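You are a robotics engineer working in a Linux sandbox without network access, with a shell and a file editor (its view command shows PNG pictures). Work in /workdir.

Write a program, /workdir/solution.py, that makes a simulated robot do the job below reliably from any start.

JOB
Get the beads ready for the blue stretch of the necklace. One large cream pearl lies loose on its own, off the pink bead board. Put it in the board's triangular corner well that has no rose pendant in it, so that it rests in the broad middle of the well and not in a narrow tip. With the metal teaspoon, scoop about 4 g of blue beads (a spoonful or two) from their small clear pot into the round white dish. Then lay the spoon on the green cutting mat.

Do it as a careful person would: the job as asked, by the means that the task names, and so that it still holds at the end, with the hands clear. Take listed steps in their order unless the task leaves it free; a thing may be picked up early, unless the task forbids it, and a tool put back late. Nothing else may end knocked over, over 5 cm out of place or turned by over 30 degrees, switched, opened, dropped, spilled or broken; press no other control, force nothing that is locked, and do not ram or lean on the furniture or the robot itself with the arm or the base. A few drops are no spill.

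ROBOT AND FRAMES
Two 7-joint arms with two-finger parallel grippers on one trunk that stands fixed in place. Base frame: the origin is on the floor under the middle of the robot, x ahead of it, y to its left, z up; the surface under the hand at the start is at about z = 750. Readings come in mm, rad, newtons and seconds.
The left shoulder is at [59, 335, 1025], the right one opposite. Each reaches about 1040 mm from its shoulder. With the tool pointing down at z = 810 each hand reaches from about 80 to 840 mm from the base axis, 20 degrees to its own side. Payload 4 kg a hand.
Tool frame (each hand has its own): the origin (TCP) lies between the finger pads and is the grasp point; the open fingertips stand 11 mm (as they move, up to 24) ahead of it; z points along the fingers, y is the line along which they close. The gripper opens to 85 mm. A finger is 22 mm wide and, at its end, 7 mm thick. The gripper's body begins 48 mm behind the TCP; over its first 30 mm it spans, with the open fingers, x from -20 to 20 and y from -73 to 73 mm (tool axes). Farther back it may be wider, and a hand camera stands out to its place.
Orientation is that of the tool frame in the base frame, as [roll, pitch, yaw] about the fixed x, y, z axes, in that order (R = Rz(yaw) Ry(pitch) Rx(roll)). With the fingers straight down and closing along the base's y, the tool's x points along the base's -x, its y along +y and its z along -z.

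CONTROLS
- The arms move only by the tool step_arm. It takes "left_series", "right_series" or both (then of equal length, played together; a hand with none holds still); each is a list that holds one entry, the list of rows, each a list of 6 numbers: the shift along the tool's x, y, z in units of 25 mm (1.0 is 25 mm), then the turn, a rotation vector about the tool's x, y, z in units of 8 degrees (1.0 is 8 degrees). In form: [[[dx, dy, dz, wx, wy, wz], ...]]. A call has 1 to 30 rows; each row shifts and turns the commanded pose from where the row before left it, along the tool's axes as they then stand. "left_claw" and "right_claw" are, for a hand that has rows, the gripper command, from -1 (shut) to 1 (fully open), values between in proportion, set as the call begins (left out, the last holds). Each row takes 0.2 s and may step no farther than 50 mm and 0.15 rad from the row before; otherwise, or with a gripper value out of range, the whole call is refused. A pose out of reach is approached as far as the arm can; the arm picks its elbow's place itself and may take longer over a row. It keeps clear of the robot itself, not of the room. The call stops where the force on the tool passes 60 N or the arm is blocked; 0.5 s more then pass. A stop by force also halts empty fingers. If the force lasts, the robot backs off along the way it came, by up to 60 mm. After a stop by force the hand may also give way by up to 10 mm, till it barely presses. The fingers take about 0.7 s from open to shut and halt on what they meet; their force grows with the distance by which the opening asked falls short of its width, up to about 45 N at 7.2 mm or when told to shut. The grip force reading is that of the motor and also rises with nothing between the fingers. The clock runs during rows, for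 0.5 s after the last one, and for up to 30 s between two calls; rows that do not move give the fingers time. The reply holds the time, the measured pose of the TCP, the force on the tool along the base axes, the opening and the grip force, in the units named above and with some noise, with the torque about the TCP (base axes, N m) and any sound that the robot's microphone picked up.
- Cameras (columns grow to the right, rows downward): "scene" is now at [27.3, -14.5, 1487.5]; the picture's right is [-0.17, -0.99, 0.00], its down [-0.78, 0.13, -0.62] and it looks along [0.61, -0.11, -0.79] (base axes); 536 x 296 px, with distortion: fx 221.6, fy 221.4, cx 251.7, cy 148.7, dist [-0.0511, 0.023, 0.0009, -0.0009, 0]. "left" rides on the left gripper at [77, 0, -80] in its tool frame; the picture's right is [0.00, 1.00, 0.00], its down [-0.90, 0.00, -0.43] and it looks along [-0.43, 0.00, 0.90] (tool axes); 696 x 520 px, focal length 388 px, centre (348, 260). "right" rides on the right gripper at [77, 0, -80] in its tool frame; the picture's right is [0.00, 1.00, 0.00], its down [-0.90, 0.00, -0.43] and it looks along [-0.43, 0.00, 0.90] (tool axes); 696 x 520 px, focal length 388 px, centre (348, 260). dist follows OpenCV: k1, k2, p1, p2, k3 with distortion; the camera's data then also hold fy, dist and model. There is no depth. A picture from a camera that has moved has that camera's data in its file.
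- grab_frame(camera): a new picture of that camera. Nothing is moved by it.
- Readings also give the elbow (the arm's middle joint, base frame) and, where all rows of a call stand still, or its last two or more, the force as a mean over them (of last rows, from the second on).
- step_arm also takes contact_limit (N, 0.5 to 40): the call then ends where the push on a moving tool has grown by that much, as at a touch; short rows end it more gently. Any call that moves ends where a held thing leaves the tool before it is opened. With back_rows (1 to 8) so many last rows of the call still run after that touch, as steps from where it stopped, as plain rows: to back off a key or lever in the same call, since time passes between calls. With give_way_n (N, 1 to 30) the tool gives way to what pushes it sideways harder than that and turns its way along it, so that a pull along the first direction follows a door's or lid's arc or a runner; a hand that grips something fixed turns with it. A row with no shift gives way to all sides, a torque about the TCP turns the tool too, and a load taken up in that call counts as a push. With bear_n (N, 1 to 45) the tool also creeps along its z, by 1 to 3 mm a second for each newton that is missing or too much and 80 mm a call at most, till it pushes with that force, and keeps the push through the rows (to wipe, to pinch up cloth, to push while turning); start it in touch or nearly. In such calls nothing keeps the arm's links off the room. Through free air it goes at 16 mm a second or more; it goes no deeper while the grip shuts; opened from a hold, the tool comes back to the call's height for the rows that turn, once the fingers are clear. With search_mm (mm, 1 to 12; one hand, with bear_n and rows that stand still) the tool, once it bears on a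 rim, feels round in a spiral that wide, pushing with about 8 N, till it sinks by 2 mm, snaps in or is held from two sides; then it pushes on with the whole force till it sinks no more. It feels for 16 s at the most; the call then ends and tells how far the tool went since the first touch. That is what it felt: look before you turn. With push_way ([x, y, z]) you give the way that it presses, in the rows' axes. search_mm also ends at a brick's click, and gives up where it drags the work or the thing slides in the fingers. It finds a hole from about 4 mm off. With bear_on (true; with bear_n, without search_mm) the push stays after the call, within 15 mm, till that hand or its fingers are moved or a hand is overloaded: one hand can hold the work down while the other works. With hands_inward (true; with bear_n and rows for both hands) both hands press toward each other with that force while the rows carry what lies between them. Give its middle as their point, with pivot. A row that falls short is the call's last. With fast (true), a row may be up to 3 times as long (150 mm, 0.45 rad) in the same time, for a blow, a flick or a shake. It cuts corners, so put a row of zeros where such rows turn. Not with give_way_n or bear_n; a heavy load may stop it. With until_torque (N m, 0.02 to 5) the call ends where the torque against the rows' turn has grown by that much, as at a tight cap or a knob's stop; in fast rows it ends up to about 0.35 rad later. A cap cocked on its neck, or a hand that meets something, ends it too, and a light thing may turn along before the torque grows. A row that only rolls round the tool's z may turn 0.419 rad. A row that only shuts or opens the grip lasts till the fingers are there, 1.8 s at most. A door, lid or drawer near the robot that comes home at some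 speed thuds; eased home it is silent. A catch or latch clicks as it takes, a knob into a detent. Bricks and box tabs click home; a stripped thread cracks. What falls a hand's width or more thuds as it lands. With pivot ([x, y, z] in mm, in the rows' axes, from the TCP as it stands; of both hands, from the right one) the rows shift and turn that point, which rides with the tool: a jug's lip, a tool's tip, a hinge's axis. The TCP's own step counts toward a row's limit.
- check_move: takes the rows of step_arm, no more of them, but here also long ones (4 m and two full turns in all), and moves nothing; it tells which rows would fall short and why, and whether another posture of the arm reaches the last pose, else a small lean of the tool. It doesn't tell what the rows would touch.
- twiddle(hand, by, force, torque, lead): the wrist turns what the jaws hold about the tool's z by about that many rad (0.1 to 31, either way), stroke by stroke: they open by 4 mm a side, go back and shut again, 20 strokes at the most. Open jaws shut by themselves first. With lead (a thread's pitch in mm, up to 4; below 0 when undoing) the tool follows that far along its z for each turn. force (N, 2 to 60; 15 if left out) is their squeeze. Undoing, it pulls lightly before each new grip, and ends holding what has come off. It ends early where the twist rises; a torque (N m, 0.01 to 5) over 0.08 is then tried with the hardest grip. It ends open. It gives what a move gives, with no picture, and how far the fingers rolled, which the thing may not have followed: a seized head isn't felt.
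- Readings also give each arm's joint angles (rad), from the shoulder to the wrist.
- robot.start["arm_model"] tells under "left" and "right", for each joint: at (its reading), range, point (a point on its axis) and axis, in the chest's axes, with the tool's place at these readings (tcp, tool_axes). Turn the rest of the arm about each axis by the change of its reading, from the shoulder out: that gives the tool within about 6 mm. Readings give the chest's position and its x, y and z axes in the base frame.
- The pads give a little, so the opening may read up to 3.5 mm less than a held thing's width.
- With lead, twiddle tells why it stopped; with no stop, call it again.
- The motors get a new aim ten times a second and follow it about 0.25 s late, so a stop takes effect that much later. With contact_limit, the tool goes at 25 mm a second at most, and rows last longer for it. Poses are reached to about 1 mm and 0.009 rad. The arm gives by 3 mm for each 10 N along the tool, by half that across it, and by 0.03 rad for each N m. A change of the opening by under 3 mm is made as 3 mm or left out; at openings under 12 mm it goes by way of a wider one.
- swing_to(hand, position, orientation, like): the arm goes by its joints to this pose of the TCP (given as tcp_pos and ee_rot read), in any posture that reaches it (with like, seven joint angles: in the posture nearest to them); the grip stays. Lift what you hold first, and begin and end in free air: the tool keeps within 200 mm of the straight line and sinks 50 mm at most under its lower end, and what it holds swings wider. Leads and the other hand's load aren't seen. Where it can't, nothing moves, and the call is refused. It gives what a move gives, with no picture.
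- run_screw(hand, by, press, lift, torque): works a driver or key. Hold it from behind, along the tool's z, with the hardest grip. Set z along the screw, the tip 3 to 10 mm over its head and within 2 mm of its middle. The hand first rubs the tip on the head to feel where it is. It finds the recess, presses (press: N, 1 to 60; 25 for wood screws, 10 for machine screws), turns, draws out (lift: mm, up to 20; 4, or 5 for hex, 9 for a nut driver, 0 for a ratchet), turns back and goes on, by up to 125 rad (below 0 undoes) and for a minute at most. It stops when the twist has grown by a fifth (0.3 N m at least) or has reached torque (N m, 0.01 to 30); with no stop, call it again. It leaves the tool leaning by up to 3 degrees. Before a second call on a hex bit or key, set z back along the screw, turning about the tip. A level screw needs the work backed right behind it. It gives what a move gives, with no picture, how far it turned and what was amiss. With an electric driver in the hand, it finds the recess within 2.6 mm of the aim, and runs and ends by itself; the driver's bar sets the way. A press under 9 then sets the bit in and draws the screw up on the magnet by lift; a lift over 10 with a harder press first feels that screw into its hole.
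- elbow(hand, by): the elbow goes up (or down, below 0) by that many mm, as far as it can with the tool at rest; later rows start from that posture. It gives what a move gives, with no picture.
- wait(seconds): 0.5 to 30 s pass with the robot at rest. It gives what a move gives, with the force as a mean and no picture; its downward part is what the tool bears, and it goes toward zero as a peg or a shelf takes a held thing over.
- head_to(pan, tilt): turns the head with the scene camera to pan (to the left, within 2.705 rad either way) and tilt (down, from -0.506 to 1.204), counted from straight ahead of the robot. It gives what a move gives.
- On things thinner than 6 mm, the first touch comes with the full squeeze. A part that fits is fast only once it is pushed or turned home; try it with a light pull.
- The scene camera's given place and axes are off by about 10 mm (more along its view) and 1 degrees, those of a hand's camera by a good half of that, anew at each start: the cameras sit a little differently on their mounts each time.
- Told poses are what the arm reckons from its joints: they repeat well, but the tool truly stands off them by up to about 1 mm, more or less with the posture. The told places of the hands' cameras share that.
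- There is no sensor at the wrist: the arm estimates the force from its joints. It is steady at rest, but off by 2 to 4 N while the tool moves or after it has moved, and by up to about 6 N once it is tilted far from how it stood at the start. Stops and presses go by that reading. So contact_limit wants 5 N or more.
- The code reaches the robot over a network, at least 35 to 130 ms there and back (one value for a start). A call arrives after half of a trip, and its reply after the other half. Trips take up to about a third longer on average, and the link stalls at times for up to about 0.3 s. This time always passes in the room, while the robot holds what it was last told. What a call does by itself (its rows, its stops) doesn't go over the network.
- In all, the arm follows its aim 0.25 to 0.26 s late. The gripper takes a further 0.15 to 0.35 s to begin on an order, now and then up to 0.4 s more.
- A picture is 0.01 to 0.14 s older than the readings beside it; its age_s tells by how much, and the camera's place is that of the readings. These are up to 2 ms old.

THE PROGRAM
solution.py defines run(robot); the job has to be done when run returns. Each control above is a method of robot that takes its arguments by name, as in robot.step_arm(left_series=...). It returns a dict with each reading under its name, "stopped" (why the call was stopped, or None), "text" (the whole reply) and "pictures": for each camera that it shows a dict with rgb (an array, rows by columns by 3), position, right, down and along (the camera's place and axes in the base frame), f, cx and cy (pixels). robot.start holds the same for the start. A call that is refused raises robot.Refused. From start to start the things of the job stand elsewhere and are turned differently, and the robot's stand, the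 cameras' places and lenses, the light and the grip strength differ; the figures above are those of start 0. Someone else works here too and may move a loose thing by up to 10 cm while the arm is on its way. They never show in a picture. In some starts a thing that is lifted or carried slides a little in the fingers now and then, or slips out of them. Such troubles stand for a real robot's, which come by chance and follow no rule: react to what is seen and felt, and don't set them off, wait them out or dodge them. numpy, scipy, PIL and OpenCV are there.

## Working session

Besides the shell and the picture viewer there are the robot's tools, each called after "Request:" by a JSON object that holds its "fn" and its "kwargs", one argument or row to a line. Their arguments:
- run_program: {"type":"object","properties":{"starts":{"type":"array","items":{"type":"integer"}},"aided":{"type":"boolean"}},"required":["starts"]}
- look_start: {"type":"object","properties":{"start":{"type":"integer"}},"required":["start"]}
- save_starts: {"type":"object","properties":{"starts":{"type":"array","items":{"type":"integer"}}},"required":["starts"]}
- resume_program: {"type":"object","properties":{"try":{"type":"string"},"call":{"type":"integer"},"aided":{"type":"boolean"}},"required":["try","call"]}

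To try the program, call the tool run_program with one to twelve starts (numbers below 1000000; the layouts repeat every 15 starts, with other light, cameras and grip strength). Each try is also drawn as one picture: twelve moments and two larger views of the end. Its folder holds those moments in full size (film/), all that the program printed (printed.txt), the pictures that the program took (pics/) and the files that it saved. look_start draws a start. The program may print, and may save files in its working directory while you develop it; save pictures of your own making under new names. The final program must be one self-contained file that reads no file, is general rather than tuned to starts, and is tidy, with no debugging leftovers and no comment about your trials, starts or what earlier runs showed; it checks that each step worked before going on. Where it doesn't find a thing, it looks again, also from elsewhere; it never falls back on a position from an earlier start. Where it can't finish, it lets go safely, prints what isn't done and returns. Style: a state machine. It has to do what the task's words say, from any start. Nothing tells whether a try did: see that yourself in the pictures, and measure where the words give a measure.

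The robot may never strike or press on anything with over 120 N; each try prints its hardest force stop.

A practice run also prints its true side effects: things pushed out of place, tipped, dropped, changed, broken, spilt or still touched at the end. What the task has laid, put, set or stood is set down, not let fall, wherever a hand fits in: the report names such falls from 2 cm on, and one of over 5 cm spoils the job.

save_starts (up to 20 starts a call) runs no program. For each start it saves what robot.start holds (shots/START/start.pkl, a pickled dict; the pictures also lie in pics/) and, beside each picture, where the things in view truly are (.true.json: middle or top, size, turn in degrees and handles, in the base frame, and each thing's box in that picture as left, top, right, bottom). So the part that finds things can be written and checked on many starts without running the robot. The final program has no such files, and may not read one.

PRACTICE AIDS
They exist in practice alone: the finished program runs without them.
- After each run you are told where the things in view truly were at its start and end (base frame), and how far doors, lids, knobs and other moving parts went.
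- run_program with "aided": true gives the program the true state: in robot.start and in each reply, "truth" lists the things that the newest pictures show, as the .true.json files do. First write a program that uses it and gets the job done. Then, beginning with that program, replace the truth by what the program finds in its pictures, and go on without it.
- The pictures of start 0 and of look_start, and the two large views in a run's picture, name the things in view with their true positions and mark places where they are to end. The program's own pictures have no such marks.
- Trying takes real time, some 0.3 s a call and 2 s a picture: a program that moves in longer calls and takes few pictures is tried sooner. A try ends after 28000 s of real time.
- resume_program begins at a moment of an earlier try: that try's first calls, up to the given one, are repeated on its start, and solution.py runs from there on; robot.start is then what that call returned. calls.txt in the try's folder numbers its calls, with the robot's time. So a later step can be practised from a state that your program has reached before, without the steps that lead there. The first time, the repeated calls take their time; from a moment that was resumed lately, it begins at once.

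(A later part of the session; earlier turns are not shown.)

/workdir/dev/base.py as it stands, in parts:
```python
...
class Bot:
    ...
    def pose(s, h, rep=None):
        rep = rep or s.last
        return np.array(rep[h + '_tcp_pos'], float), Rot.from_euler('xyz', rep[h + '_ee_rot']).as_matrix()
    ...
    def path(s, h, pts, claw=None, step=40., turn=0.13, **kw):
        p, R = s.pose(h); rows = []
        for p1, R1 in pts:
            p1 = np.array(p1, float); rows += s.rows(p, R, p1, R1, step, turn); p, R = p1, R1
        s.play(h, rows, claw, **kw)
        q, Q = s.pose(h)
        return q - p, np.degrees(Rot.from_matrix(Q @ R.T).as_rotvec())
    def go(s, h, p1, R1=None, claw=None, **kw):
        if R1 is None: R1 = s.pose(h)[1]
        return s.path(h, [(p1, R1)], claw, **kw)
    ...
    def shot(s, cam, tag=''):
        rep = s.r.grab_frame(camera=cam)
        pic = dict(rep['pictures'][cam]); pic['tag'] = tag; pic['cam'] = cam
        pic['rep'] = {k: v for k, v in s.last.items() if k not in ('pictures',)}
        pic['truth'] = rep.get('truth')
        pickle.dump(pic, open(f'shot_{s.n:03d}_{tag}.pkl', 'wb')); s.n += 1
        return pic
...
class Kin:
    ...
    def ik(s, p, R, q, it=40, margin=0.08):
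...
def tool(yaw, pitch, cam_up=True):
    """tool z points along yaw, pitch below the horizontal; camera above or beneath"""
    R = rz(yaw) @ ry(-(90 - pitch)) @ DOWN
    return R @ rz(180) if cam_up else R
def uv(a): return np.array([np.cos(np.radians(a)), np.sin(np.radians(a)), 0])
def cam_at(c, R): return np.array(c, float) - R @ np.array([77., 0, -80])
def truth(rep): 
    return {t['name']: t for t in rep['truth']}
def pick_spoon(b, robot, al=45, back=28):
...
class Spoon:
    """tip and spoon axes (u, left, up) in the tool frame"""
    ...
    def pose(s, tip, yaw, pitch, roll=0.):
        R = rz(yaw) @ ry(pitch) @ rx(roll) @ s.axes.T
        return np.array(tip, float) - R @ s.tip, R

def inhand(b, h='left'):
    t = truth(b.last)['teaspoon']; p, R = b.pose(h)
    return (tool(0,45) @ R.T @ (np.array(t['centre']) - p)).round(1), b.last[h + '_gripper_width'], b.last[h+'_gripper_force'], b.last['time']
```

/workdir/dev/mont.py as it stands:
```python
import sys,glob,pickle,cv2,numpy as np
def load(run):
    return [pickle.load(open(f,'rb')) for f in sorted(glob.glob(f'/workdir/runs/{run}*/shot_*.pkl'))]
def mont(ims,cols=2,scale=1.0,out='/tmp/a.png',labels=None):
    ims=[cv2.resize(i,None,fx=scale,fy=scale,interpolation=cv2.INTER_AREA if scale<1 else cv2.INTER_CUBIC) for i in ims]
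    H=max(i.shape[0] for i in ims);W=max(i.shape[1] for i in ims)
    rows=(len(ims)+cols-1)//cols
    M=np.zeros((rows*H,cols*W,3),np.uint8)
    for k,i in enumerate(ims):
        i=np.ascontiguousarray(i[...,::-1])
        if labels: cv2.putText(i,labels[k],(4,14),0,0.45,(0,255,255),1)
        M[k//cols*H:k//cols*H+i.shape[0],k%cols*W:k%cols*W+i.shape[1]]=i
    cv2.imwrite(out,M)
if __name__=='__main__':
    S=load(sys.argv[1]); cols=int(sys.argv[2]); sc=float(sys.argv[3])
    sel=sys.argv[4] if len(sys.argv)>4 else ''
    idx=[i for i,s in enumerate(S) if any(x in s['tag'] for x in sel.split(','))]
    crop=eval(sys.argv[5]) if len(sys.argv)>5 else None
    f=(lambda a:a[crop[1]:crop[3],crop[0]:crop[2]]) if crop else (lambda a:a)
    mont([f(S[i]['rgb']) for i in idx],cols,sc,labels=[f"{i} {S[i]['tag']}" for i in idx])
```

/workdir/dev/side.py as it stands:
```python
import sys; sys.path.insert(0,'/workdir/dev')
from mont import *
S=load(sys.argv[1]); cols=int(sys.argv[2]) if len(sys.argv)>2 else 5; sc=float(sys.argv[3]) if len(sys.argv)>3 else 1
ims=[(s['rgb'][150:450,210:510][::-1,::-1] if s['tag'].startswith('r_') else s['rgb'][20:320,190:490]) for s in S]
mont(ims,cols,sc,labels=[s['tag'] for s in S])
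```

```bash
cd /workdir && cat > dev/e13.py <<'E'
AL = 35
def run(robot):
    b = Bot(robot)
    now = lambda n: truth(b.last)[n]
    if robot.start['time'] < 1:
        t = now('teaspoon'); R = tool(t['yaw'], AL); p = np.array(t['centre']) + [0,0,120] - 10*uv(t['yaw'])
        q, e = Kin(robot.start, 'left').ik(p, R, [0.3,0.6,0,1.7,0,0.2,0]); print(q, e)
        b.last = robot.swing_to(hand='left', position=list(p), orientation=list(Rot.from_matrix(R).as_euler('xyz')), like=list(q))
        pick_spoon(b, robot, AL)
    S = Spoon(AL); yaw = -35; u = uv(yaw)
    def P(s, z, pitch): return S.pose(pot + s * u + [0, 0, z], yaw, pitch)
    for k in range(2):
        pot = np.array(now('pot of blue beads')['centre']); pot[2] = 750
        print(b.path('left', [P(-5, 110, 30)]))
    pot = np.array(now('pot of blue beads')['centre']); pot[2] = 750
    Rr = tool(55, 40, False); c = pot - 170 * uv(55) + [0,0,55]
    if robot.start['time'] < 1: print(b.path('right', [(cam_at(c+[0,0,80], Rr), Rr), (cam_at(c, Rr), Rr)]))
    def show(tag):
        b.shot('right', 'r_' + tag); t = now('teaspoon'); p = now('pot of blue beads')
        print(tag, 'pot', p['centre'], p['tilt'], 'tilt', t['tilt'], inhand(b)[:2])
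    up = [(25, 22, 38), (25, 34, 28), (25, 48, 15), (24, 66, 0)]
    trials = {
      'A': [(-2, 34, 55), (17, 7, 53), (24, 8, 47)] + up,
      'B': [(-10, 40, 72), (-7, 6, 72), (6, 5, 62), (23, 6, 48)] + up,
      'C': [(-12, 40, 72), (-10, 14, 72), (6, 10, 58), (24, 12, 45)] + up,
    }
    for name in 'BCABCA':
        W = trials[name]
        pot = np.array(now('pot of blue beads')['centre']); pot[2] = 750
        b.path('left', [P(W[0][0], 70, W[0][2])], step=15, turn=0.12)
        b.path('left', [P(*w) for w in W[:-3]], step=5, turn=0.05); show(name + ' deep')
        b.path('left', [P(*w) for w in W[-3:]], step=5, turn=0.05); show(name + ' out'); b.shot('left', name)
        b.path('left', [P(5, 55, 40), P(-5, 45, 72)], step=10, turn=0.12)
E
cat dev/base.py dev/e13.py > solution.py
```

```text
(no output)
```

Request:
{"fn": "run_program", "kwargs": {
  "starts": [13],
  "aided": true
}}

```text
start 13: the program crashed; ended at 0 s after 1 calls; force stops 0; side effects: none; picture: runs/015_start13/film.png
truly, at the start (base frame, mm): 8 mm cream pearl bead middle [550.0, -210.0, 754.0], turned -90.0 degrees; bead board corner well top [694.0, -142.0, 755.0], turned -90.0 degrees; teaspoon middle [491.0, 348.0, 757.0], turned -10.0 degrees; pot of blue beads middle [534.0, -27.0, 780.0], turned -6.0 degrees; sorting dish middle [490.0, 90.0, 766.0], turned -90.0 degrees; cutting mat middle [818.0, -50.0, 751.0], turned -90.0 degrees; cream pearl bead middle [693.0, -65.0, 766.0], turned -93.0 degrees; cream pearl bead middle [694.0, -48.0, 766.0], turned -162.0 degrees; gold lobster clasp middle [721.0, -74.0, 766.0], turned -76.0 degrees; cream pearl bead middle [699.0, -26.0, 766.0], turned -77.0 degrees; rose pendant middle [680.0, 15.0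, 769.0], turned -90.0 degrees; gold eye pin middle [763.0, -62.0, 756.0], turned 84.0 degrees; gold head pin middle [756.0, -45.0, 756.0], turned -102.0 degrees; gold eye pin middle [766.0, -57.0, 756.0], turned -90.0 degrees; gold head pin middle [772.0, -54.0, 756.0], turned -86.0 degrees; gold head pin middle [776.0, -58.0, 756.0], turned -91.0 degrees
truly, at the end (base frame, mm): 8 mm cream pearl bead middle [550.0, -210.0, 754.0], turned -90.0 degrees; bead board corner well top [694.0, -142.0, 755.0], turned -90.0 degrees; teaspoon middle [491.0, 348.0, 757.0], turned -10.0 degrees; pot of blue beads middle [534.0, -27.0, 780.0], turned -6.0 degrees; sorting dish middle [490.0, 90.0, 766.0], turned -90.0 degrees; cutting mat middle [818.0, -50.0, 751.0], turned -90.0 degrees; cream pearl bead middle [693.0, -65.0, 766.0], turned -93.0 degrees; cream pearl bead middle [694.0, -48.0, 766.0], turned -162.0 degrees; gold lobster clasp middle [721.0, -74.0, 766.0], turned -76.0 degrees; cream pearl bead middle [699.0, -26.0, 766.0], turned -77.0 degrees; rose pendant middle [680.0, 15.0, 769.0], turned -90.0 degrees; gold eye pin middle [763.0, -62.0, 756.0], turned 84.0 degrees; gold head pin middle [756.0, -45.0, 756.0], turned -102.0 degrees; gold eye pin middle [766.0, -57.0, 756.0], turned -90.0 degrees; gold head pin middle [772.0, -54.0, 756.0], turned -86.0 degrees; gold head pin middle [776.0, -58.0, 756.0], turned -91.0 degrees
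[-0.50157301  0.55902764 -0.17959158  2.45073     0.42042149 -1.04830427
  0.1796484 ] 0.5814694966082736
Traceback (most recent call last):
  File "solution.py", line 125, in run
    b.last = robot.swing_to(hand='left', position=list(p), orientation=list(Rot.from_matrix(R).as_euler('xyz')), like=list(q))
             ~~~~~~~~~~~~~~^^^^^^^^^^^^^^^^^^^^^^^^^^^^^^^^^^^^^^^^^^^^^^^^^^^^^^^^^^^^^^^^^^^^^^^^^^^^^^^^^^^^^^^^^^^^^^^^^^^
Refused: it found no way there; nothing moved
```

```bash
cd /workdir && python3 dev/side.py 015 6 1; cat runs/015*/calls.txt | head -16| tr '\n' ';'
```

```text
Traceback (most recent call last):
  File "/workdir/dev/side.py", line 5, in <module>
    mont(ims,cols,sc,labels=[s['tag'] for s in S])
    ~~~~^^^^^^^^^^^^^^^^^^^^^^^^^^^^^^^^^^^^^^^^^^
  File "/workdir/dev/mont.py", line 6, in mont
    H=max(i.shape[0] for i in ims);W=max(i.shape[1] for i in ims)
ValueError: max() iterable argument is empty
cat: 'runs/015*/calls.txt': No such file or directory
```

View /tmp/a.png

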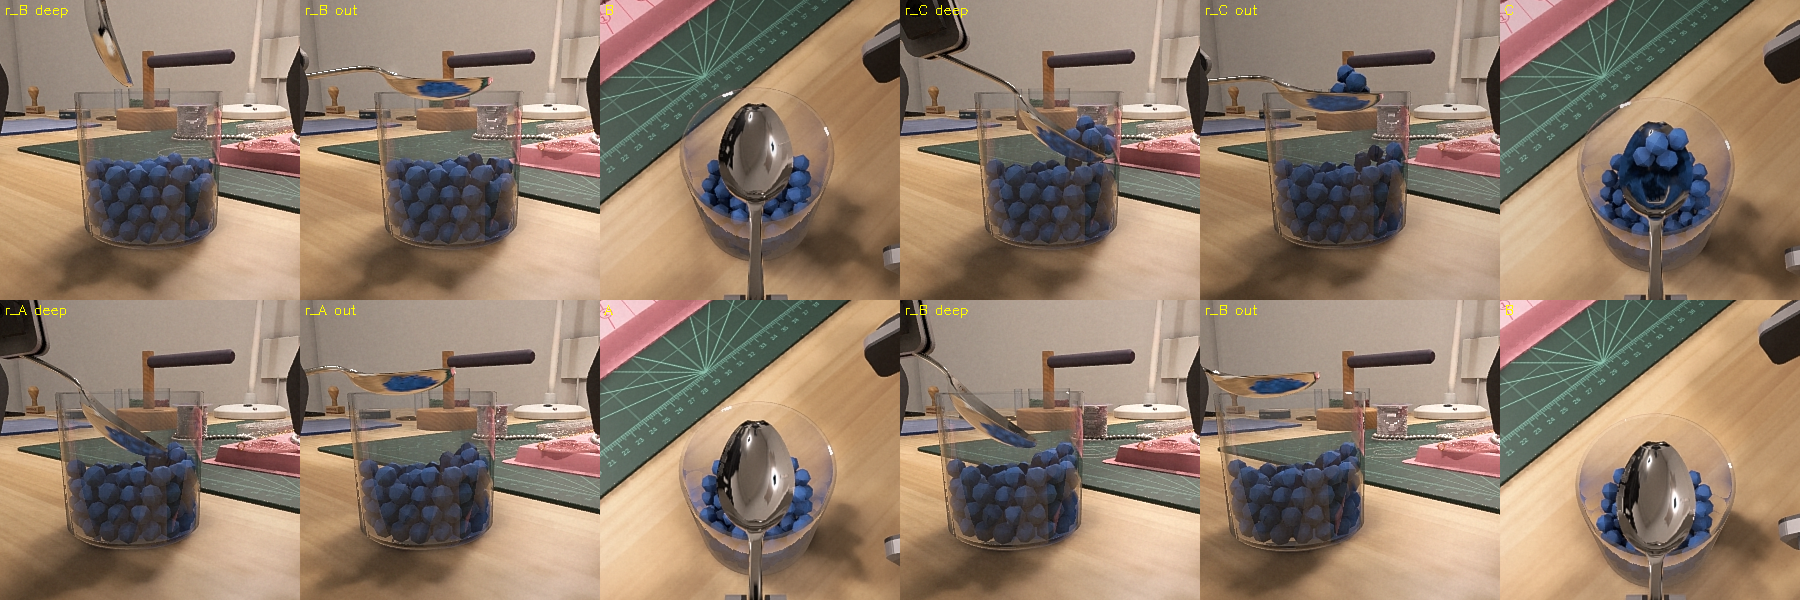

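```bash
cd /workdir && cat > dev/reach.py <<'E'
import sys; sys.path.insert(0,'/workdir/dev')
from base import *
import json
SH={'left':np.array([60.,330,1025]),'right':np.array([60.,-330,1025])}
def ok(h,p,R,sw=50):
    z=R[:,2]; W=p-309.5*z; d=W-SH[h]; L=np.linalg.norm(d)
    if not 275<L<715: return False
    a=d/L; up=np.array([0,0,1.])-a[2]*a; up/=np.linalg.norm(up); out=np.cross(up,a)*(1 if h=='left' else -1)
    t=(420.8**2-314.4**2+L*L)/(2*L); r=np.sqrt(420.8**2-t*t)
    for s in np.radians([10,25,sw]):
        E=SH[h]+a*t+r*(np.cos(s)*up+np.sin(s)*out)
        if np.arccos(np.clip((W-E)@z/314.4,-1,1))<1.95: return True
    return False
def layouts():
    for s in range(15):
        T={t['name']:t for t in json.load(open(f'/workdir/shots/{s}/pics/000_scene.true.json'))['things']}
        yield s,T
if __name__=='__main__':
  Y=list(range(-180,180,15))
  for al,th in ((45,70),(35,70),(45,55)):
    S=Spoon(al); print('al',al,'theta',th,'   yaws -180..165 step 15; grasp L | scoop L | scoop R')
    for s,T in layouts():
        sp=np.array(T['teaspoon']['centre']); pot=np.array(T['pot of blue beads']['centre'])*[1,1,0]
        g=''.join((('X' if abs((T['teaspoon']['yaw']-y+180)%360-180)<7.5 else '#') if all(ok('left',*S.pose(sp+70*uv(y)+[0,0,dz],y,0)) for dz in (0,70)) else ('x' if abs((T['teaspoon']['yaw']-y+180)%360-180)<7.5 else '.')) for y in Y)
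        f=lambda h:''.join('#' if all(ok(h,*S.pose(pot+a*uv(y)+[0,0,750+z],y,pi)) for a,z,pi in ((-10,70,th),(-7,5,th),(24,8,45),(24,80,0))) else '.' for y in Y)
        print('%2d'%s,g,'|',f('left'),'|',f('right'),pot[:2])
E
python3 dev/reach.py
```

```text
al 45 theta 70    yaws -180..165 step 15; grasp L | scoop L | scoop R
 0 ...#######.....#X#####.. | ........................ | .....######...######.... [ 591. -285.]
 1 ....#######....#####X##. | .#######.....######..... | .........######..######. [423.  91.]
 2 ...########.....X####### | ..######....#######..... | .........#############.. [470.  74.]
 3 #########........###X### | ...##........##......... | #..########......####### [ 415. -191.]
 4 ..#######X.....########. | ........................ | ......######....######.. [ 531. -141.]
 5 ##X#####.......######### | ..#####....####......... | ###########......####### [ 392. -174.]
 6 ...###X####.....######## | ..######.######......... | ....#######.......###### [ 354. -178.]
 7 #######X#.......######## | ...##############....... | ........######.#######.. [530. -11.]
 8 #########...x..######### | ..######...######....... | .......######....######. [444. -18.]
 9 ##X######........####### | .######....######....... | ############......###### [342. -87.]
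10 #####X##....########.... | ...##........##......... | ....#######......####### [ 432. -181.]
11 ...########x...#######.. | ..######.....######..... | .........######.######.. [470.  87.]
12 #########.....#########X | ...#####....#####....... | ........##############.. [545. -22.]
13 ..########.x...########. | ...######..######....... | ........######.#######.. [534. -27.]
14 #########......########X | ..######...######....... | .......######....####### [437. -37.]
al 35 theta 70    yaws -180..165 step 15; grasp L | scoop L | scoop R
 0 ....######.....#X####... | ........................ | ......#####....#####.... [ 591. -285.]
 1 .....######.....####X#.. | ..######.....#####...... | .........#####...######. [423.  91.]
 2 ....#######.....X#####.. | ...#####.....#####...... | .........#####...#####.. [470.  74.]
 3 #########........###X### | ...############......... | .....######......######. [ 415. -191.]
 4 ....#####X.....######... | ....#.........#......... | .......#####....#####... [ 531. -141.]
 5 ##X######......######### | ..######.######......... | .....######......####### [ 392. -174.]
 6 ....##X####.....######.. | ..#####...#####......... | #...#######.......###### [ 354. -178.]
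 7 ..#####X#.......#######. | ....#####..######....... | ........#####...#####... [530. -11.]
 8 ..#######...x..#######.. | ..######....#####....... | ........#####....######. [444. -18.]
 9 ##X######........####### | .######....#####........ | #.....######......###### [342. -87.]
10 .####X##....######...... | ...############......... | ......#####......######. [ 432. -181.]
11 ....######.x...######... | ...#####.....#####...... | .........#####...#####.. [470.  87.]
12 ..#######.....#######..x | ....#####..#####........ | ........#####...#####... [545. -22.]
13 ...#######.x...######... | ....#####..#####........ | ........#####...#####... [534. -27.]
14 ..#######......#######.x | ..######...######....... | ........#####....######. [437. -37.]
al 45 theta 55    yaws -180..165 step 15; grasp L | scoop L | scoop R
 0 ...#######.....#X#####.. | ........................ | .....######...######.... [ 591. -285.]
 1 ....#######....#####X##. | .#######.....######..... | .........######..######. [423.  91.]
 2 ...########.....X####### | ..######....#######..... | .........#############.. [470.  74.]
 3 #########........###X### | ...############......... | #..########......####### [ 415. -191.]
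 4 ..#######X.....########. | ....###########......... | ......######....######.. [ 531. -141.]
 5 ##X#####.......######### | ..#############......... | ###########......####### [ 392. -174.]
 6 ...###X####.....######## | ..#############......... | ###########.......###### [ 354. -178.]
 7 #######X#.......######## | ...##############....... | ........######.#######.. [530. -11.]
 8 #########...x..######### | ..######...######....... | .......######....######. [444. -18.]
 9 ##X######........####### | .######....######....... | ############......###### [342. -87.]
10 #####X##....########.... | ...############......... | ....#######......####### [ 432. -181.]
11 ...########x...#######.. | ..######.....######..... | .........#############.. [470.  87.]
12 #########.....#########X | ...##############....... | ........##############.. [545. -22.]
13 ..########.x...########. | ...##############....... | ........######.#######.. [534. -27.]
14 #########......########X | ..######...######....... | .......######....####### [437. -37.]
```

```bash
cd /workdir && cat > dev/e13.py <<'E'
AL = 45
def run(robot):
    b = Bot(robot)
    now = lambda n: truth(b.last)[n]
    if robot.start['time'] < 1:
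        b.go('right', [480, -520, 1050])
        t = now('teaspoon'); R = tool(t['yaw'], AL); p = np.array(t['centre']) + [0,0,120] - 10*uv(t['yaw'])
        q, e = Kin(robot.start, 'left').ik(p, R, [0.3,0.6,0,1.7,0,0.2,0]); print(q, e)
        b.last = robot.swing_to(hand='left', position=list(p), orientation=list(Rot.from_matrix(R).as_euler('xyz')), like=list(q))
        pick_spoon(b, robot, AL)
    S = Spoon(AL); yaw = -100; u = uv(yaw)
    def P(s, z, pitch): return S.pose(pot + s * u + [0, 0, z], yaw, pitch)
    for k in range(2):
        pot = np.array(now('pot of blue beads')['centre']); pot[2] = 750
        print(b.path('left', [P(-5, 110, 30)]))
    def show(tag):
        b.shot('left', tag); t = now('teaspoon'); p = now('pot of blue beads')
        print(tag, 'pot', p['centre'], p['tilt'], 'tilt', t['tilt'], inhand(b)[:2])
    up = [(25, 22, 38), (25, 34, 28), (25, 48, 15), (24, 66, 0)]
    trials = {
      'A': [(-2, 34, 55), (17, 7, 53), (24, 8, 47)] + up,
      'B': [(-10, 40, 72), (-7, 6, 72), (6, 5, 62), (23, 6, 48)] + up,
      'C': [(-12, 40, 72), (-10, 14, 72), (6, 10, 58), (24, 12, 45)] + up,
    }
    for name in 'BCABCA':
        W = trials[name]
        pot = np.array(now('pot of blue beads')['centre']); pot[2] = 750
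        b.path('left', [P(W[0][0], 70, W[0][2])], step=15, turn=0.12)
        b.path('left', [P(*w) for w in W[:-3]], step=5, turn=0.05); show(name + ' deep')
        b.path('left', [P(*w) for w in W[-3:]], step=5, turn=0.05); show(name + ' out')
        b.path('left', [P(5, 55, 40), P(-5, 45, 72)], step=10, turn=0.12); show(name + ' dump')
E
cat dev/base.py dev/e13.py > solution.py; cat > dev/own.py <<'E'
import sys; sys.path.insert(0,'/workdir/dev')
from mont import *
S=load(sys.argv[1]); cols=int(sys.argv[2]); sc=float(sys.argv[3]); sel=sys.argv[4] if len(sys.argv)>4 else ''
S=[s for s in S if any(x in s['tag'] for x in sel.split(','))]
mont([s['rgb'][50:270,250:440] for s in S],cols,sc,labels=[s['tag'] for s in S])
E
```

```text
(no output)
```

Request:
{"fn": "run_program", "kwargs": {
  "starts": [6],
  "aided": true
}}

```text
start 6: the program ran to its end; ended at 107 s after 53 calls; force stops 0; side effects: bead spoon tipped; bead spoon is still touched; picture: runs/016_start6/film.png
truly, at the start (base frame, mm): 8 mm cream pearl bead middle [550.0, -210.0, 754.0], turned -90.0 degrees; bead board corner well top [694.0, -142.0, 755.0], turned -90.0 degrees; teaspoon middle [490.0, 416.0, 757.0], turned -95.0 degrees; pot of blue beads middle [354.0, -178.0, 780.0], turned -50.0 degrees; sorting dish middle [439.0, 195.0, 766.0], turned 10.0 degrees; cutting mat middle [818.0, -50.0, 751.0], turned -90.0 degrees; rose pendant middle [680.0, 15.0, 769.0], turned -90.0 degrees; pliers middle [678.0, -488.0, 758.0], turned -20.0 degrees; 8 mm purple pearl bead middle [804.0, -349.0, 758.0], turned -43.0 degrees; 8 mm purple pearl bead middle [806.0, -357.0, 758.0], turned -139.0 degrees; beading line spool middle [771.0, 166.0, 773.0], turned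 -90.0 degrees; 10 mm pink pearl bead middle [837.0, -303.0, 759.0], turned -88.0 degrees; bead design board middle [816.0, -57.0, 759.0], turned -90.0 degrees; 10 mm pink pearl bead middle [842.0, -288.0, 759.0], turned -43.0 degrees; 10 mm pink pearl bead middle [849.0, -280.0, 759.0], turned -167.0 degrees; 10 mm pink pearl bead middle [848.0, -303.0, 759.0], turned 36.0 degrees
truly, at the end (base frame, mm): 8 mm cream pearl bead middle [550.0, -210.0, 754.0], turned -90.0 degrees; bead board corner well top [694.0, -142.0, 755.0], turned -90.0 degrees; teaspoon middle [355.0, -175.0, 861.0], turned -101.0 degrees; pot of blue beads middle [350.0, -204.0, 780.0], turned -50.0 degrees; cutting mat middle [818.0, -50.0, 751.0], turned -90.0 degrees; pliers middle [678.0, -488.0, 758.0], turned -20.0 degrees; cream pearl bead middle [694.0, -42.0, 766.0], turned -69.0 degrees; blue pearl bead middle [695.0, -37.0, 766.0], turned -120.0 degrees; cream pearl bead middle [697.0, -31.0, 766.0], turned -74.0 degrees; rose pendant middle [680.0, 15.0, 769.0], turned -90.0 degrees; ruler middle [750.0, -580.0, 751.0], turned 2.0 degrees
truly, parts that move: 4 mm silver ring lid turns from 0 (shut) to 105 (open) degrees: -0 at the start, -0 to -0 on the way, -0 at the end
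[-1.18101761  1.32830681 -1.39382037  1.42892774  0.50851802  1.38979818
  1.58237386] 0.0003656766214598141
  stopped: stopped in row 7 (left hand): the force on the tool changed by as much as was asked; the c
grip 7.6 27.0 [-0.38766318  0.21135564  0.45126266] {'name': 'teaspoon', 'centre': [462.0, 337.0, 757.0], 'size': [140.0, 29.0, 14.0], 'yaw': -96.0, 'tilt': 0, 'foot_top_z': [750.0, 764.0], 'handles': [[464.0, 356.0, 757.0]]}
(array([-2.44272094, -0.34715068,  0.18557644]), array([-0.24089717,  0.02004642, -0.20423008]))
(array([-0.14272094,  0.65284932, -0.11442356]), array([-0.22148748,  0.1289549 , -0.23412095]))
B deep pot [354.0, -183.0, 780.0] 0 tilt 36 (array([ 38.3,  -0.2, -17. ]), 7.6)
B out pot [354.0, -183.0, 780.0] 0 tilt 2 (array([ 38.2,   0.2, -17.4]), 7.6)
B dump pot [354.0, -183.0, 780.0] 0 tilt 71 (array([ 37.7,  -0.3, -17.3]), 7.6)
C deep pot [354.0, -188.0, 780.0] 0 tilt 37 (array([ 37.2,  -0.4, -17.4]), 7.6)
C out pot [354.0, -188.0, 780.0] 0 tilt 2 (array([ 37.3,  -0. , -17.5]), 7.6)
C dump pot [354.0, -188.0, 780.0] 0 tilt 70 (array([ 37.8,  -0.3, -17.4]), 7.6)
A deep pot [353.0, -190.0, 780.0] 0 tilt 37 (array([ 37.5,  -0.5, -17.3]), 7.6)
A out pot [353.0, -190.0, 780.0] 0 tilt 2 (array([ 38. ,   0.6, -17.5]), 7.6)
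A dump pot [353.0, -190.0, 780.0] 0 tilt 70 (array([ 38. ,   0. , -16.9]), 7.6)
B deep pot [351.0, -196.0, 780.0] 0 tilt 37 (array([ 38.3,  -0.3, -16.9]), 7.6)
B out pot [351.0, -196.0, 780.0] 0 tilt 2 (array([ 37.8,   0.5, -17. ]), 7.6)
B dump pot [351.0, -196.0, 780.0] 0 tilt 71 (array([ 37.8,   0.1, -17.2]), 7.6)
C deep pot [351.0, -201.0, 780.0] 0 tilt 36 (array([ 37.8,  -0.4, -17.2]), 7.6)
C out pot [351.0, -201.0, 780.0] 0 tilt 2 (array([ 37.8,  -0.2, -17.4]), 7.6)
C dump pot [351.0, -201.0, 780.0] 0 tilt 70 (array([ 37.6,  -0.5, -17.6]), 7.6)
A deep pot [350.0, -204.0, 780.0] 0 tilt 36 (array([ 38.3,  -0. , -17.3]), 7.6)
A out pot [350.0, -204.0, 780.0] 0 tilt 2 (array([ 37.9,  -0.5, -17.9]), 7.6)
A dump pot [350.0, -204.0, 780.0] 0 tilt 71 (array([ 38.2,  -0.4, -17.6]), 7.6)
```

```bash
cd /workdir && ls && ls dev runs && cat dev/base.py && cat dev/e13.py && cat dev/own.py
```

```text
dev
pics
runs
shots
solution.py
start0
dev:
base.py
e1.py
e10.py
e11.py
e12.py
e13.py
e2.py
e3.py
e4.py
e5.py
e6.py
e7.py
e8.py
e9.py
mont.py
own.py
reach.py
side.py

runs:
002_start0
003_start0
004_start2
005_start2
006_start2
007_start2
008_start2
009_start4
010_start4
011_start4
012_start4
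013_start7
014_start7
015_start13
016_start6
import numpy as np, cv2, pickle, time, math
from scipy.spatial.transform import Rotation as Rot

DOWN = np.array([[-1., 0, 0], [0, 1, 0], [0, 0, -1]])
def rz(a): return Rot.from_euler('z', a, degrees=True).as_matrix()
def ry(a): return Rot.from_euler('y', a, degrees=True).as_matrix()
def rx(a): return Rot.from_euler('x', a, degrees=True).as_matrix()

class Bot:
    def __init__(s, robot):
        s.r = robot; s.last = robot.start; s.n = 0; s.shots = []
    def pose(s, h, rep=None):
        rep = rep or s.last
        return np.array(rep[h + '_tcp_pos'], float), Rot.from_euler('xyz', rep[h + '_ee_rot']).as_matrix()
    def rows(s, p, R, p1, R1, step=40., turn=0.13):
        rv = Rot.from_matrix(R.T @ R1).as_rotvec()
        n = max(1, int(np.ceil(max(np.linalg.norm(p1 - p) / step, np.linalg.norm(rv) / turn))))
        out = []; Rc = R
        for i in range(n):
            out.append(list(map(float, np.r_[Rc.T @ (p1 - p) / n / 25, np.degrees(rv / n) / 8])))
            Rc = Rc @ Rot.from_rotvec(rv / n).as_matrix()
        return out
    def play(s, h, rows, claw=None, **kw):
        for i in range(0, len(rows), 30):
            a = {h + '_series': [rows[i:i + 30]]}
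            if claw is not None: a[h + '_claw'] = claw
            s.last = s.r.step_arm(**a, **kw)
            for ln in s.last['text'].split('\n'):
                if 'reach' in ln or 'sound' in ln or 'short' in ln or 'clear' in ln: print('  !', ln[:200])
            if s.last['stopped']:
                print('  stopped:', s.last['stopped'][:90]); break
        return s.last
    def path(s, h, pts, claw=None, step=40., turn=0.13, **kw):
        p, R = s.pose(h); rows = []
        for p1, R1 in pts:
            p1 = np.array(p1, float); rows += s.rows(p, R, p1, R1, step, turn); p, R = p1, R1
        s.play(h, rows, claw, **kw)
        q, Q = s.pose(h)
        return q - p, np.degrees(Rot.from_matrix(Q @ R.T).as_rotvec())
    def go(s, h, p1, R1=None, claw=None, **kw):
        if R1 is None: R1 = s.pose(h)[1]
        return s.path(h, [(p1, R1)], claw, **kw)
    def grip(s, h, mm, n=5):
        s.play(h, [[0] * 6] * n, claw=float(np.clip(mm / 42.5 - 1, -1, 1)))
        return s.last[h + '_gripper_width']
    def shot(s, cam, tag=''):
        rep = s.r.grab_frame(camera=cam)
        pic = dict(rep['pictures'][cam]); pic['tag'] = tag; pic['cam'] = cam
        pic['rep'] = {k: v for k, v in s.last.items() if k not in ('pictures',)}
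        pic['truth'] = rep.get('truth')
        pickle.dump(pic, open(f'shot_{s.n:03d}_{tag}.pkl', 'wb')); s.n += 1
        return pic
def look_from(target, R, dist):
    """TCP such that the hand camera's axis hits target at that distance."""
    along = R @ np.array([-0.4305, 0, 0.9026])
    return np.array(target, float) - along * dist - R @ np.array([77., 0, -80])

class Kin:
    def __init__(s, start, h):
        m = start['arm_model'][h]
        s.at = np.array(m['at']); s.lo, s.hi = np.array(m['range']).T
        s.pt = np.array(m['point']) + np.array(start['chest position']); s.ax = np.array(m['axis'], float)
        s.ax /= np.linalg.norm(s.ax, axis=1)[:, None]
        s.tcp = np.array(m['tcp']) + np.array(start['chest position']); s.R0 = np.array(m['tool_axes']).T
    def fk(s, q):
        R = np.eye(3); t = np.zeros(3); P = []; A = []
        Q = Rot.from_rotvec(s.ax * (q - s.at)[:, None]).as_matrix()
        for i in range(7):
            P.append(R @ s.pt[i] + t); A.append(R @ s.ax[i])
            t = t + R @ (s.pt[i] - Q[i] @ s.pt[i]); R = R @ Q[i]
        return R @ s.tcp + t, R @ s.R0, np.array(P), np.array(A)
    def ik(s, p, R, q, it=40, margin=0.08):
        q = np.array(q, float)
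        for _ in range(it):
            pp, RR, P, A = s.fk(q)
            e = np.r_[(p - pp) / 300, Rot.from_matrix(R @ RR.T).as_rotvec()]
            if np.linalg.norm(e) < 1e-3: break
            J = np.vstack([np.cross(A, pp - P).T / 300, A.T])
            dq = J.T @ np.linalg.solve(J @ J.T + 2e-3 * np.eye(6), e)
            q = np.clip(q + dq * min(1, 0.3 / np.abs(dq).max()), s.lo + margin, s.hi - margin)
        return q, np.linalg.norm(e)
def tool(yaw, pitch, cam_up=True):
    """tool z points along yaw, pitch below the horizontal; camera above or beneath"""
    R = rz(yaw) @ ry(-(90 - pitch)) @ DOWN
    return R @ rz(180) if cam_up else R
def uv(a): return np.array([np.cos(np.radians(a)), np.sin(np.radians(a)), 0])
def cam_at(c, R): return np.array(c, float) - R @ np.array([77., 0, -80])
def truth(rep): 
    return {t['name']: t for t in rep['truth']}
def pick_spoon(b, robot, al=45, back=28):
    now = lambda n: truth(b.last)[n]
    def plan():
        t = now('teaspoon'); sp = np.array(t['centre']); u = uv(t['yaw'])
        R = tool(t['yaw'], al)
        corner = sp - back * u; corner[2] = 750
        return corner - R @ np.array([-11, 0, 24.]), R
    for k in range(3):
        g, R = plan(); b.go('left', g + [0, 0, 40], R, claw=-0.3); b.last = robot.wait(seconds=2)
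        g, R = plan(); b.go('left', g + [0, 0, 8], R, step=12)
        b.go('left', g + [0, 0, -6], R, step=2, contact_limit=6)
        b.play('left', [list(R.T @ [0, 0, 0.7] / 25) + [0, 0, 0]])
        print('grip', b.grip('left', 0), b.last['left_gripper_force'], b.pose('left')[0] - g, now('teaspoon'))
        b.go('left', g + [0, 0, 100], R, step=15)
        if b.last['left_gripper_width'] > 3 and not b.last['stopped']: return True
class Spoon:
    """tip and spoon axes (u, left, up) in the tool frame"""
    def __init__(s, al=45, back=28, roll=0.):
        R = tool(0, al)
        tcp = np.array([-back, 0, 750.4]) - R @ np.array([-11, 0, 24.])
        s.tip = R.T @ (np.array([70, 0, 758.5]) - tcp); s.axes = R.T @ rx(roll)
    def pose(s, tip, yaw, pitch, roll=0.):
        R = rz(yaw) @ ry(pitch) @ rx(roll) @ s.axes.T
        return np.array(tip, float) - R @ s.tip, R

def inhand(b, h='left'):
    t = truth(b.last)['teaspoon']; p, R = b.pose(h)
    return (tool(0,45) @ R.T @ (np.array(t['centre']) - p)).round(1), b.last[h + '_gripper_width'], b.last[h+'_gripper_force'], b.last['time']
AL = 45
def run(robot):
    b = Bot(robot)
    now = lambda n: truth(b.last)[n]
    if robot.start['time'] < 1:
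        b.go('right', [480, -520, 1050])
        t = now('teaspoon'); R = tool(t['yaw'], AL); p = np.array(t['centre']) + [0,0,120] - 10*uv(t['yaw'])
        q, e = Kin(robot.start, 'left').ik(p, R, [0.3,0.6,0,1.7,0,0.2,0]); print(q, e)
        b.last = robot.swing_to(hand='left', position=list(p), orientation=list(Rot.from_matrix(R).as_euler('xyz')), like=list(q))
        pick_spoon(b, robot, AL)
    S = Spoon(AL); yaw = -100; u = uv(yaw)
    def P(s, z, pitch): return S.pose(pot + s * u + [0, 0, z], yaw, pitch)
    for k in range(2):
        pot = np.array(now('pot of blue beads')['centre']); pot[2] = 750
        print(b.path('left', [P(-5, 110, 30)]))
    def show(tag):
        b.shot('left', tag); t = now('teaspoon'); p = now('pot of blue beads')
        print(tag, 'pot', p['centre'], p['tilt'], 'tilt', t['tilt'], inhand(b)[:2])
    up = [(25, 22, 38), (25, 34, 28), (25, 48, 15), (24, 66, 0)]
    trials = {
      'A': [(-2, 34, 55), (17, 7, 53), (24, 8, 47)] + up,
      'B': [(-10, 40, 72), (-7, 6, 72), (6, 5, 62), (23, 6, 48)] + up,
      'C': [(-12, 40, 72), (-10, 14, 72), (6, 10, 58), (24, 12, 45)] + up,
    }
    for name in 'BCABCA':
        W = trials[name]
        pot = np.array(now('pot of blue beads')['centre']); pot[2] = 750
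        b.path('left', [P(W[0][0], 70, W[0][2])], step=15, turn=0.12)
        b.path('left', [P(*w) for w in W[:-3]], step=5, turn=0.05); show(name + ' deep')
        b.path('left', [P(*w) for w in W[-3:]], step=5, turn=0.05); show(name + ' out')
        b.path('left', [P(5, 55, 40), P(-5, 45, 72)], step=10, turn=0.12); show(name + ' dump')
import sys; sys.path.insert(0,'/workdir/dev')
from mont import *
S=load(sys.argv[1]); cols=int(sys.argv[2]); sc=float(sys.argv[3]); sel=sys.argv[4] if len(sys.argv)>4 else ''
S=[s for s in S if any(x in s['tag'] for x in sel.split(','))]
mont([s['rgb'][50:270,250:440] for s in S],cols,sc,labels=[s['tag'] for s in S])
```

```bash
cd /workdir && python3 dev/own.py 016 9 1.0 && ls runs/016_start6 | head -50
```

```text
calls.txt
film
film.png
pics
printed.txt
shot_000_B deep.pkl
shot_001_B out.pkl
shot_002_B dump.pkl
shot_003_C deep.pkl
shot_004_C out.pkl
shot_005_C dump.pkl
shot_006_A deep.pkl
shot_007_A out.pkl
shot_008_A dump.pkl
shot_009_B deep.pkl
shot_010_B out.pkl
shot_011_B dump.pkl
shot_012_C deep.pkl
shot_013_C out.pkl
shot_014_C dump.pkl
shot_015_A deep.pkl
shot_016_A out.pkl
shot_017_A dump.pkl
solution.py
```

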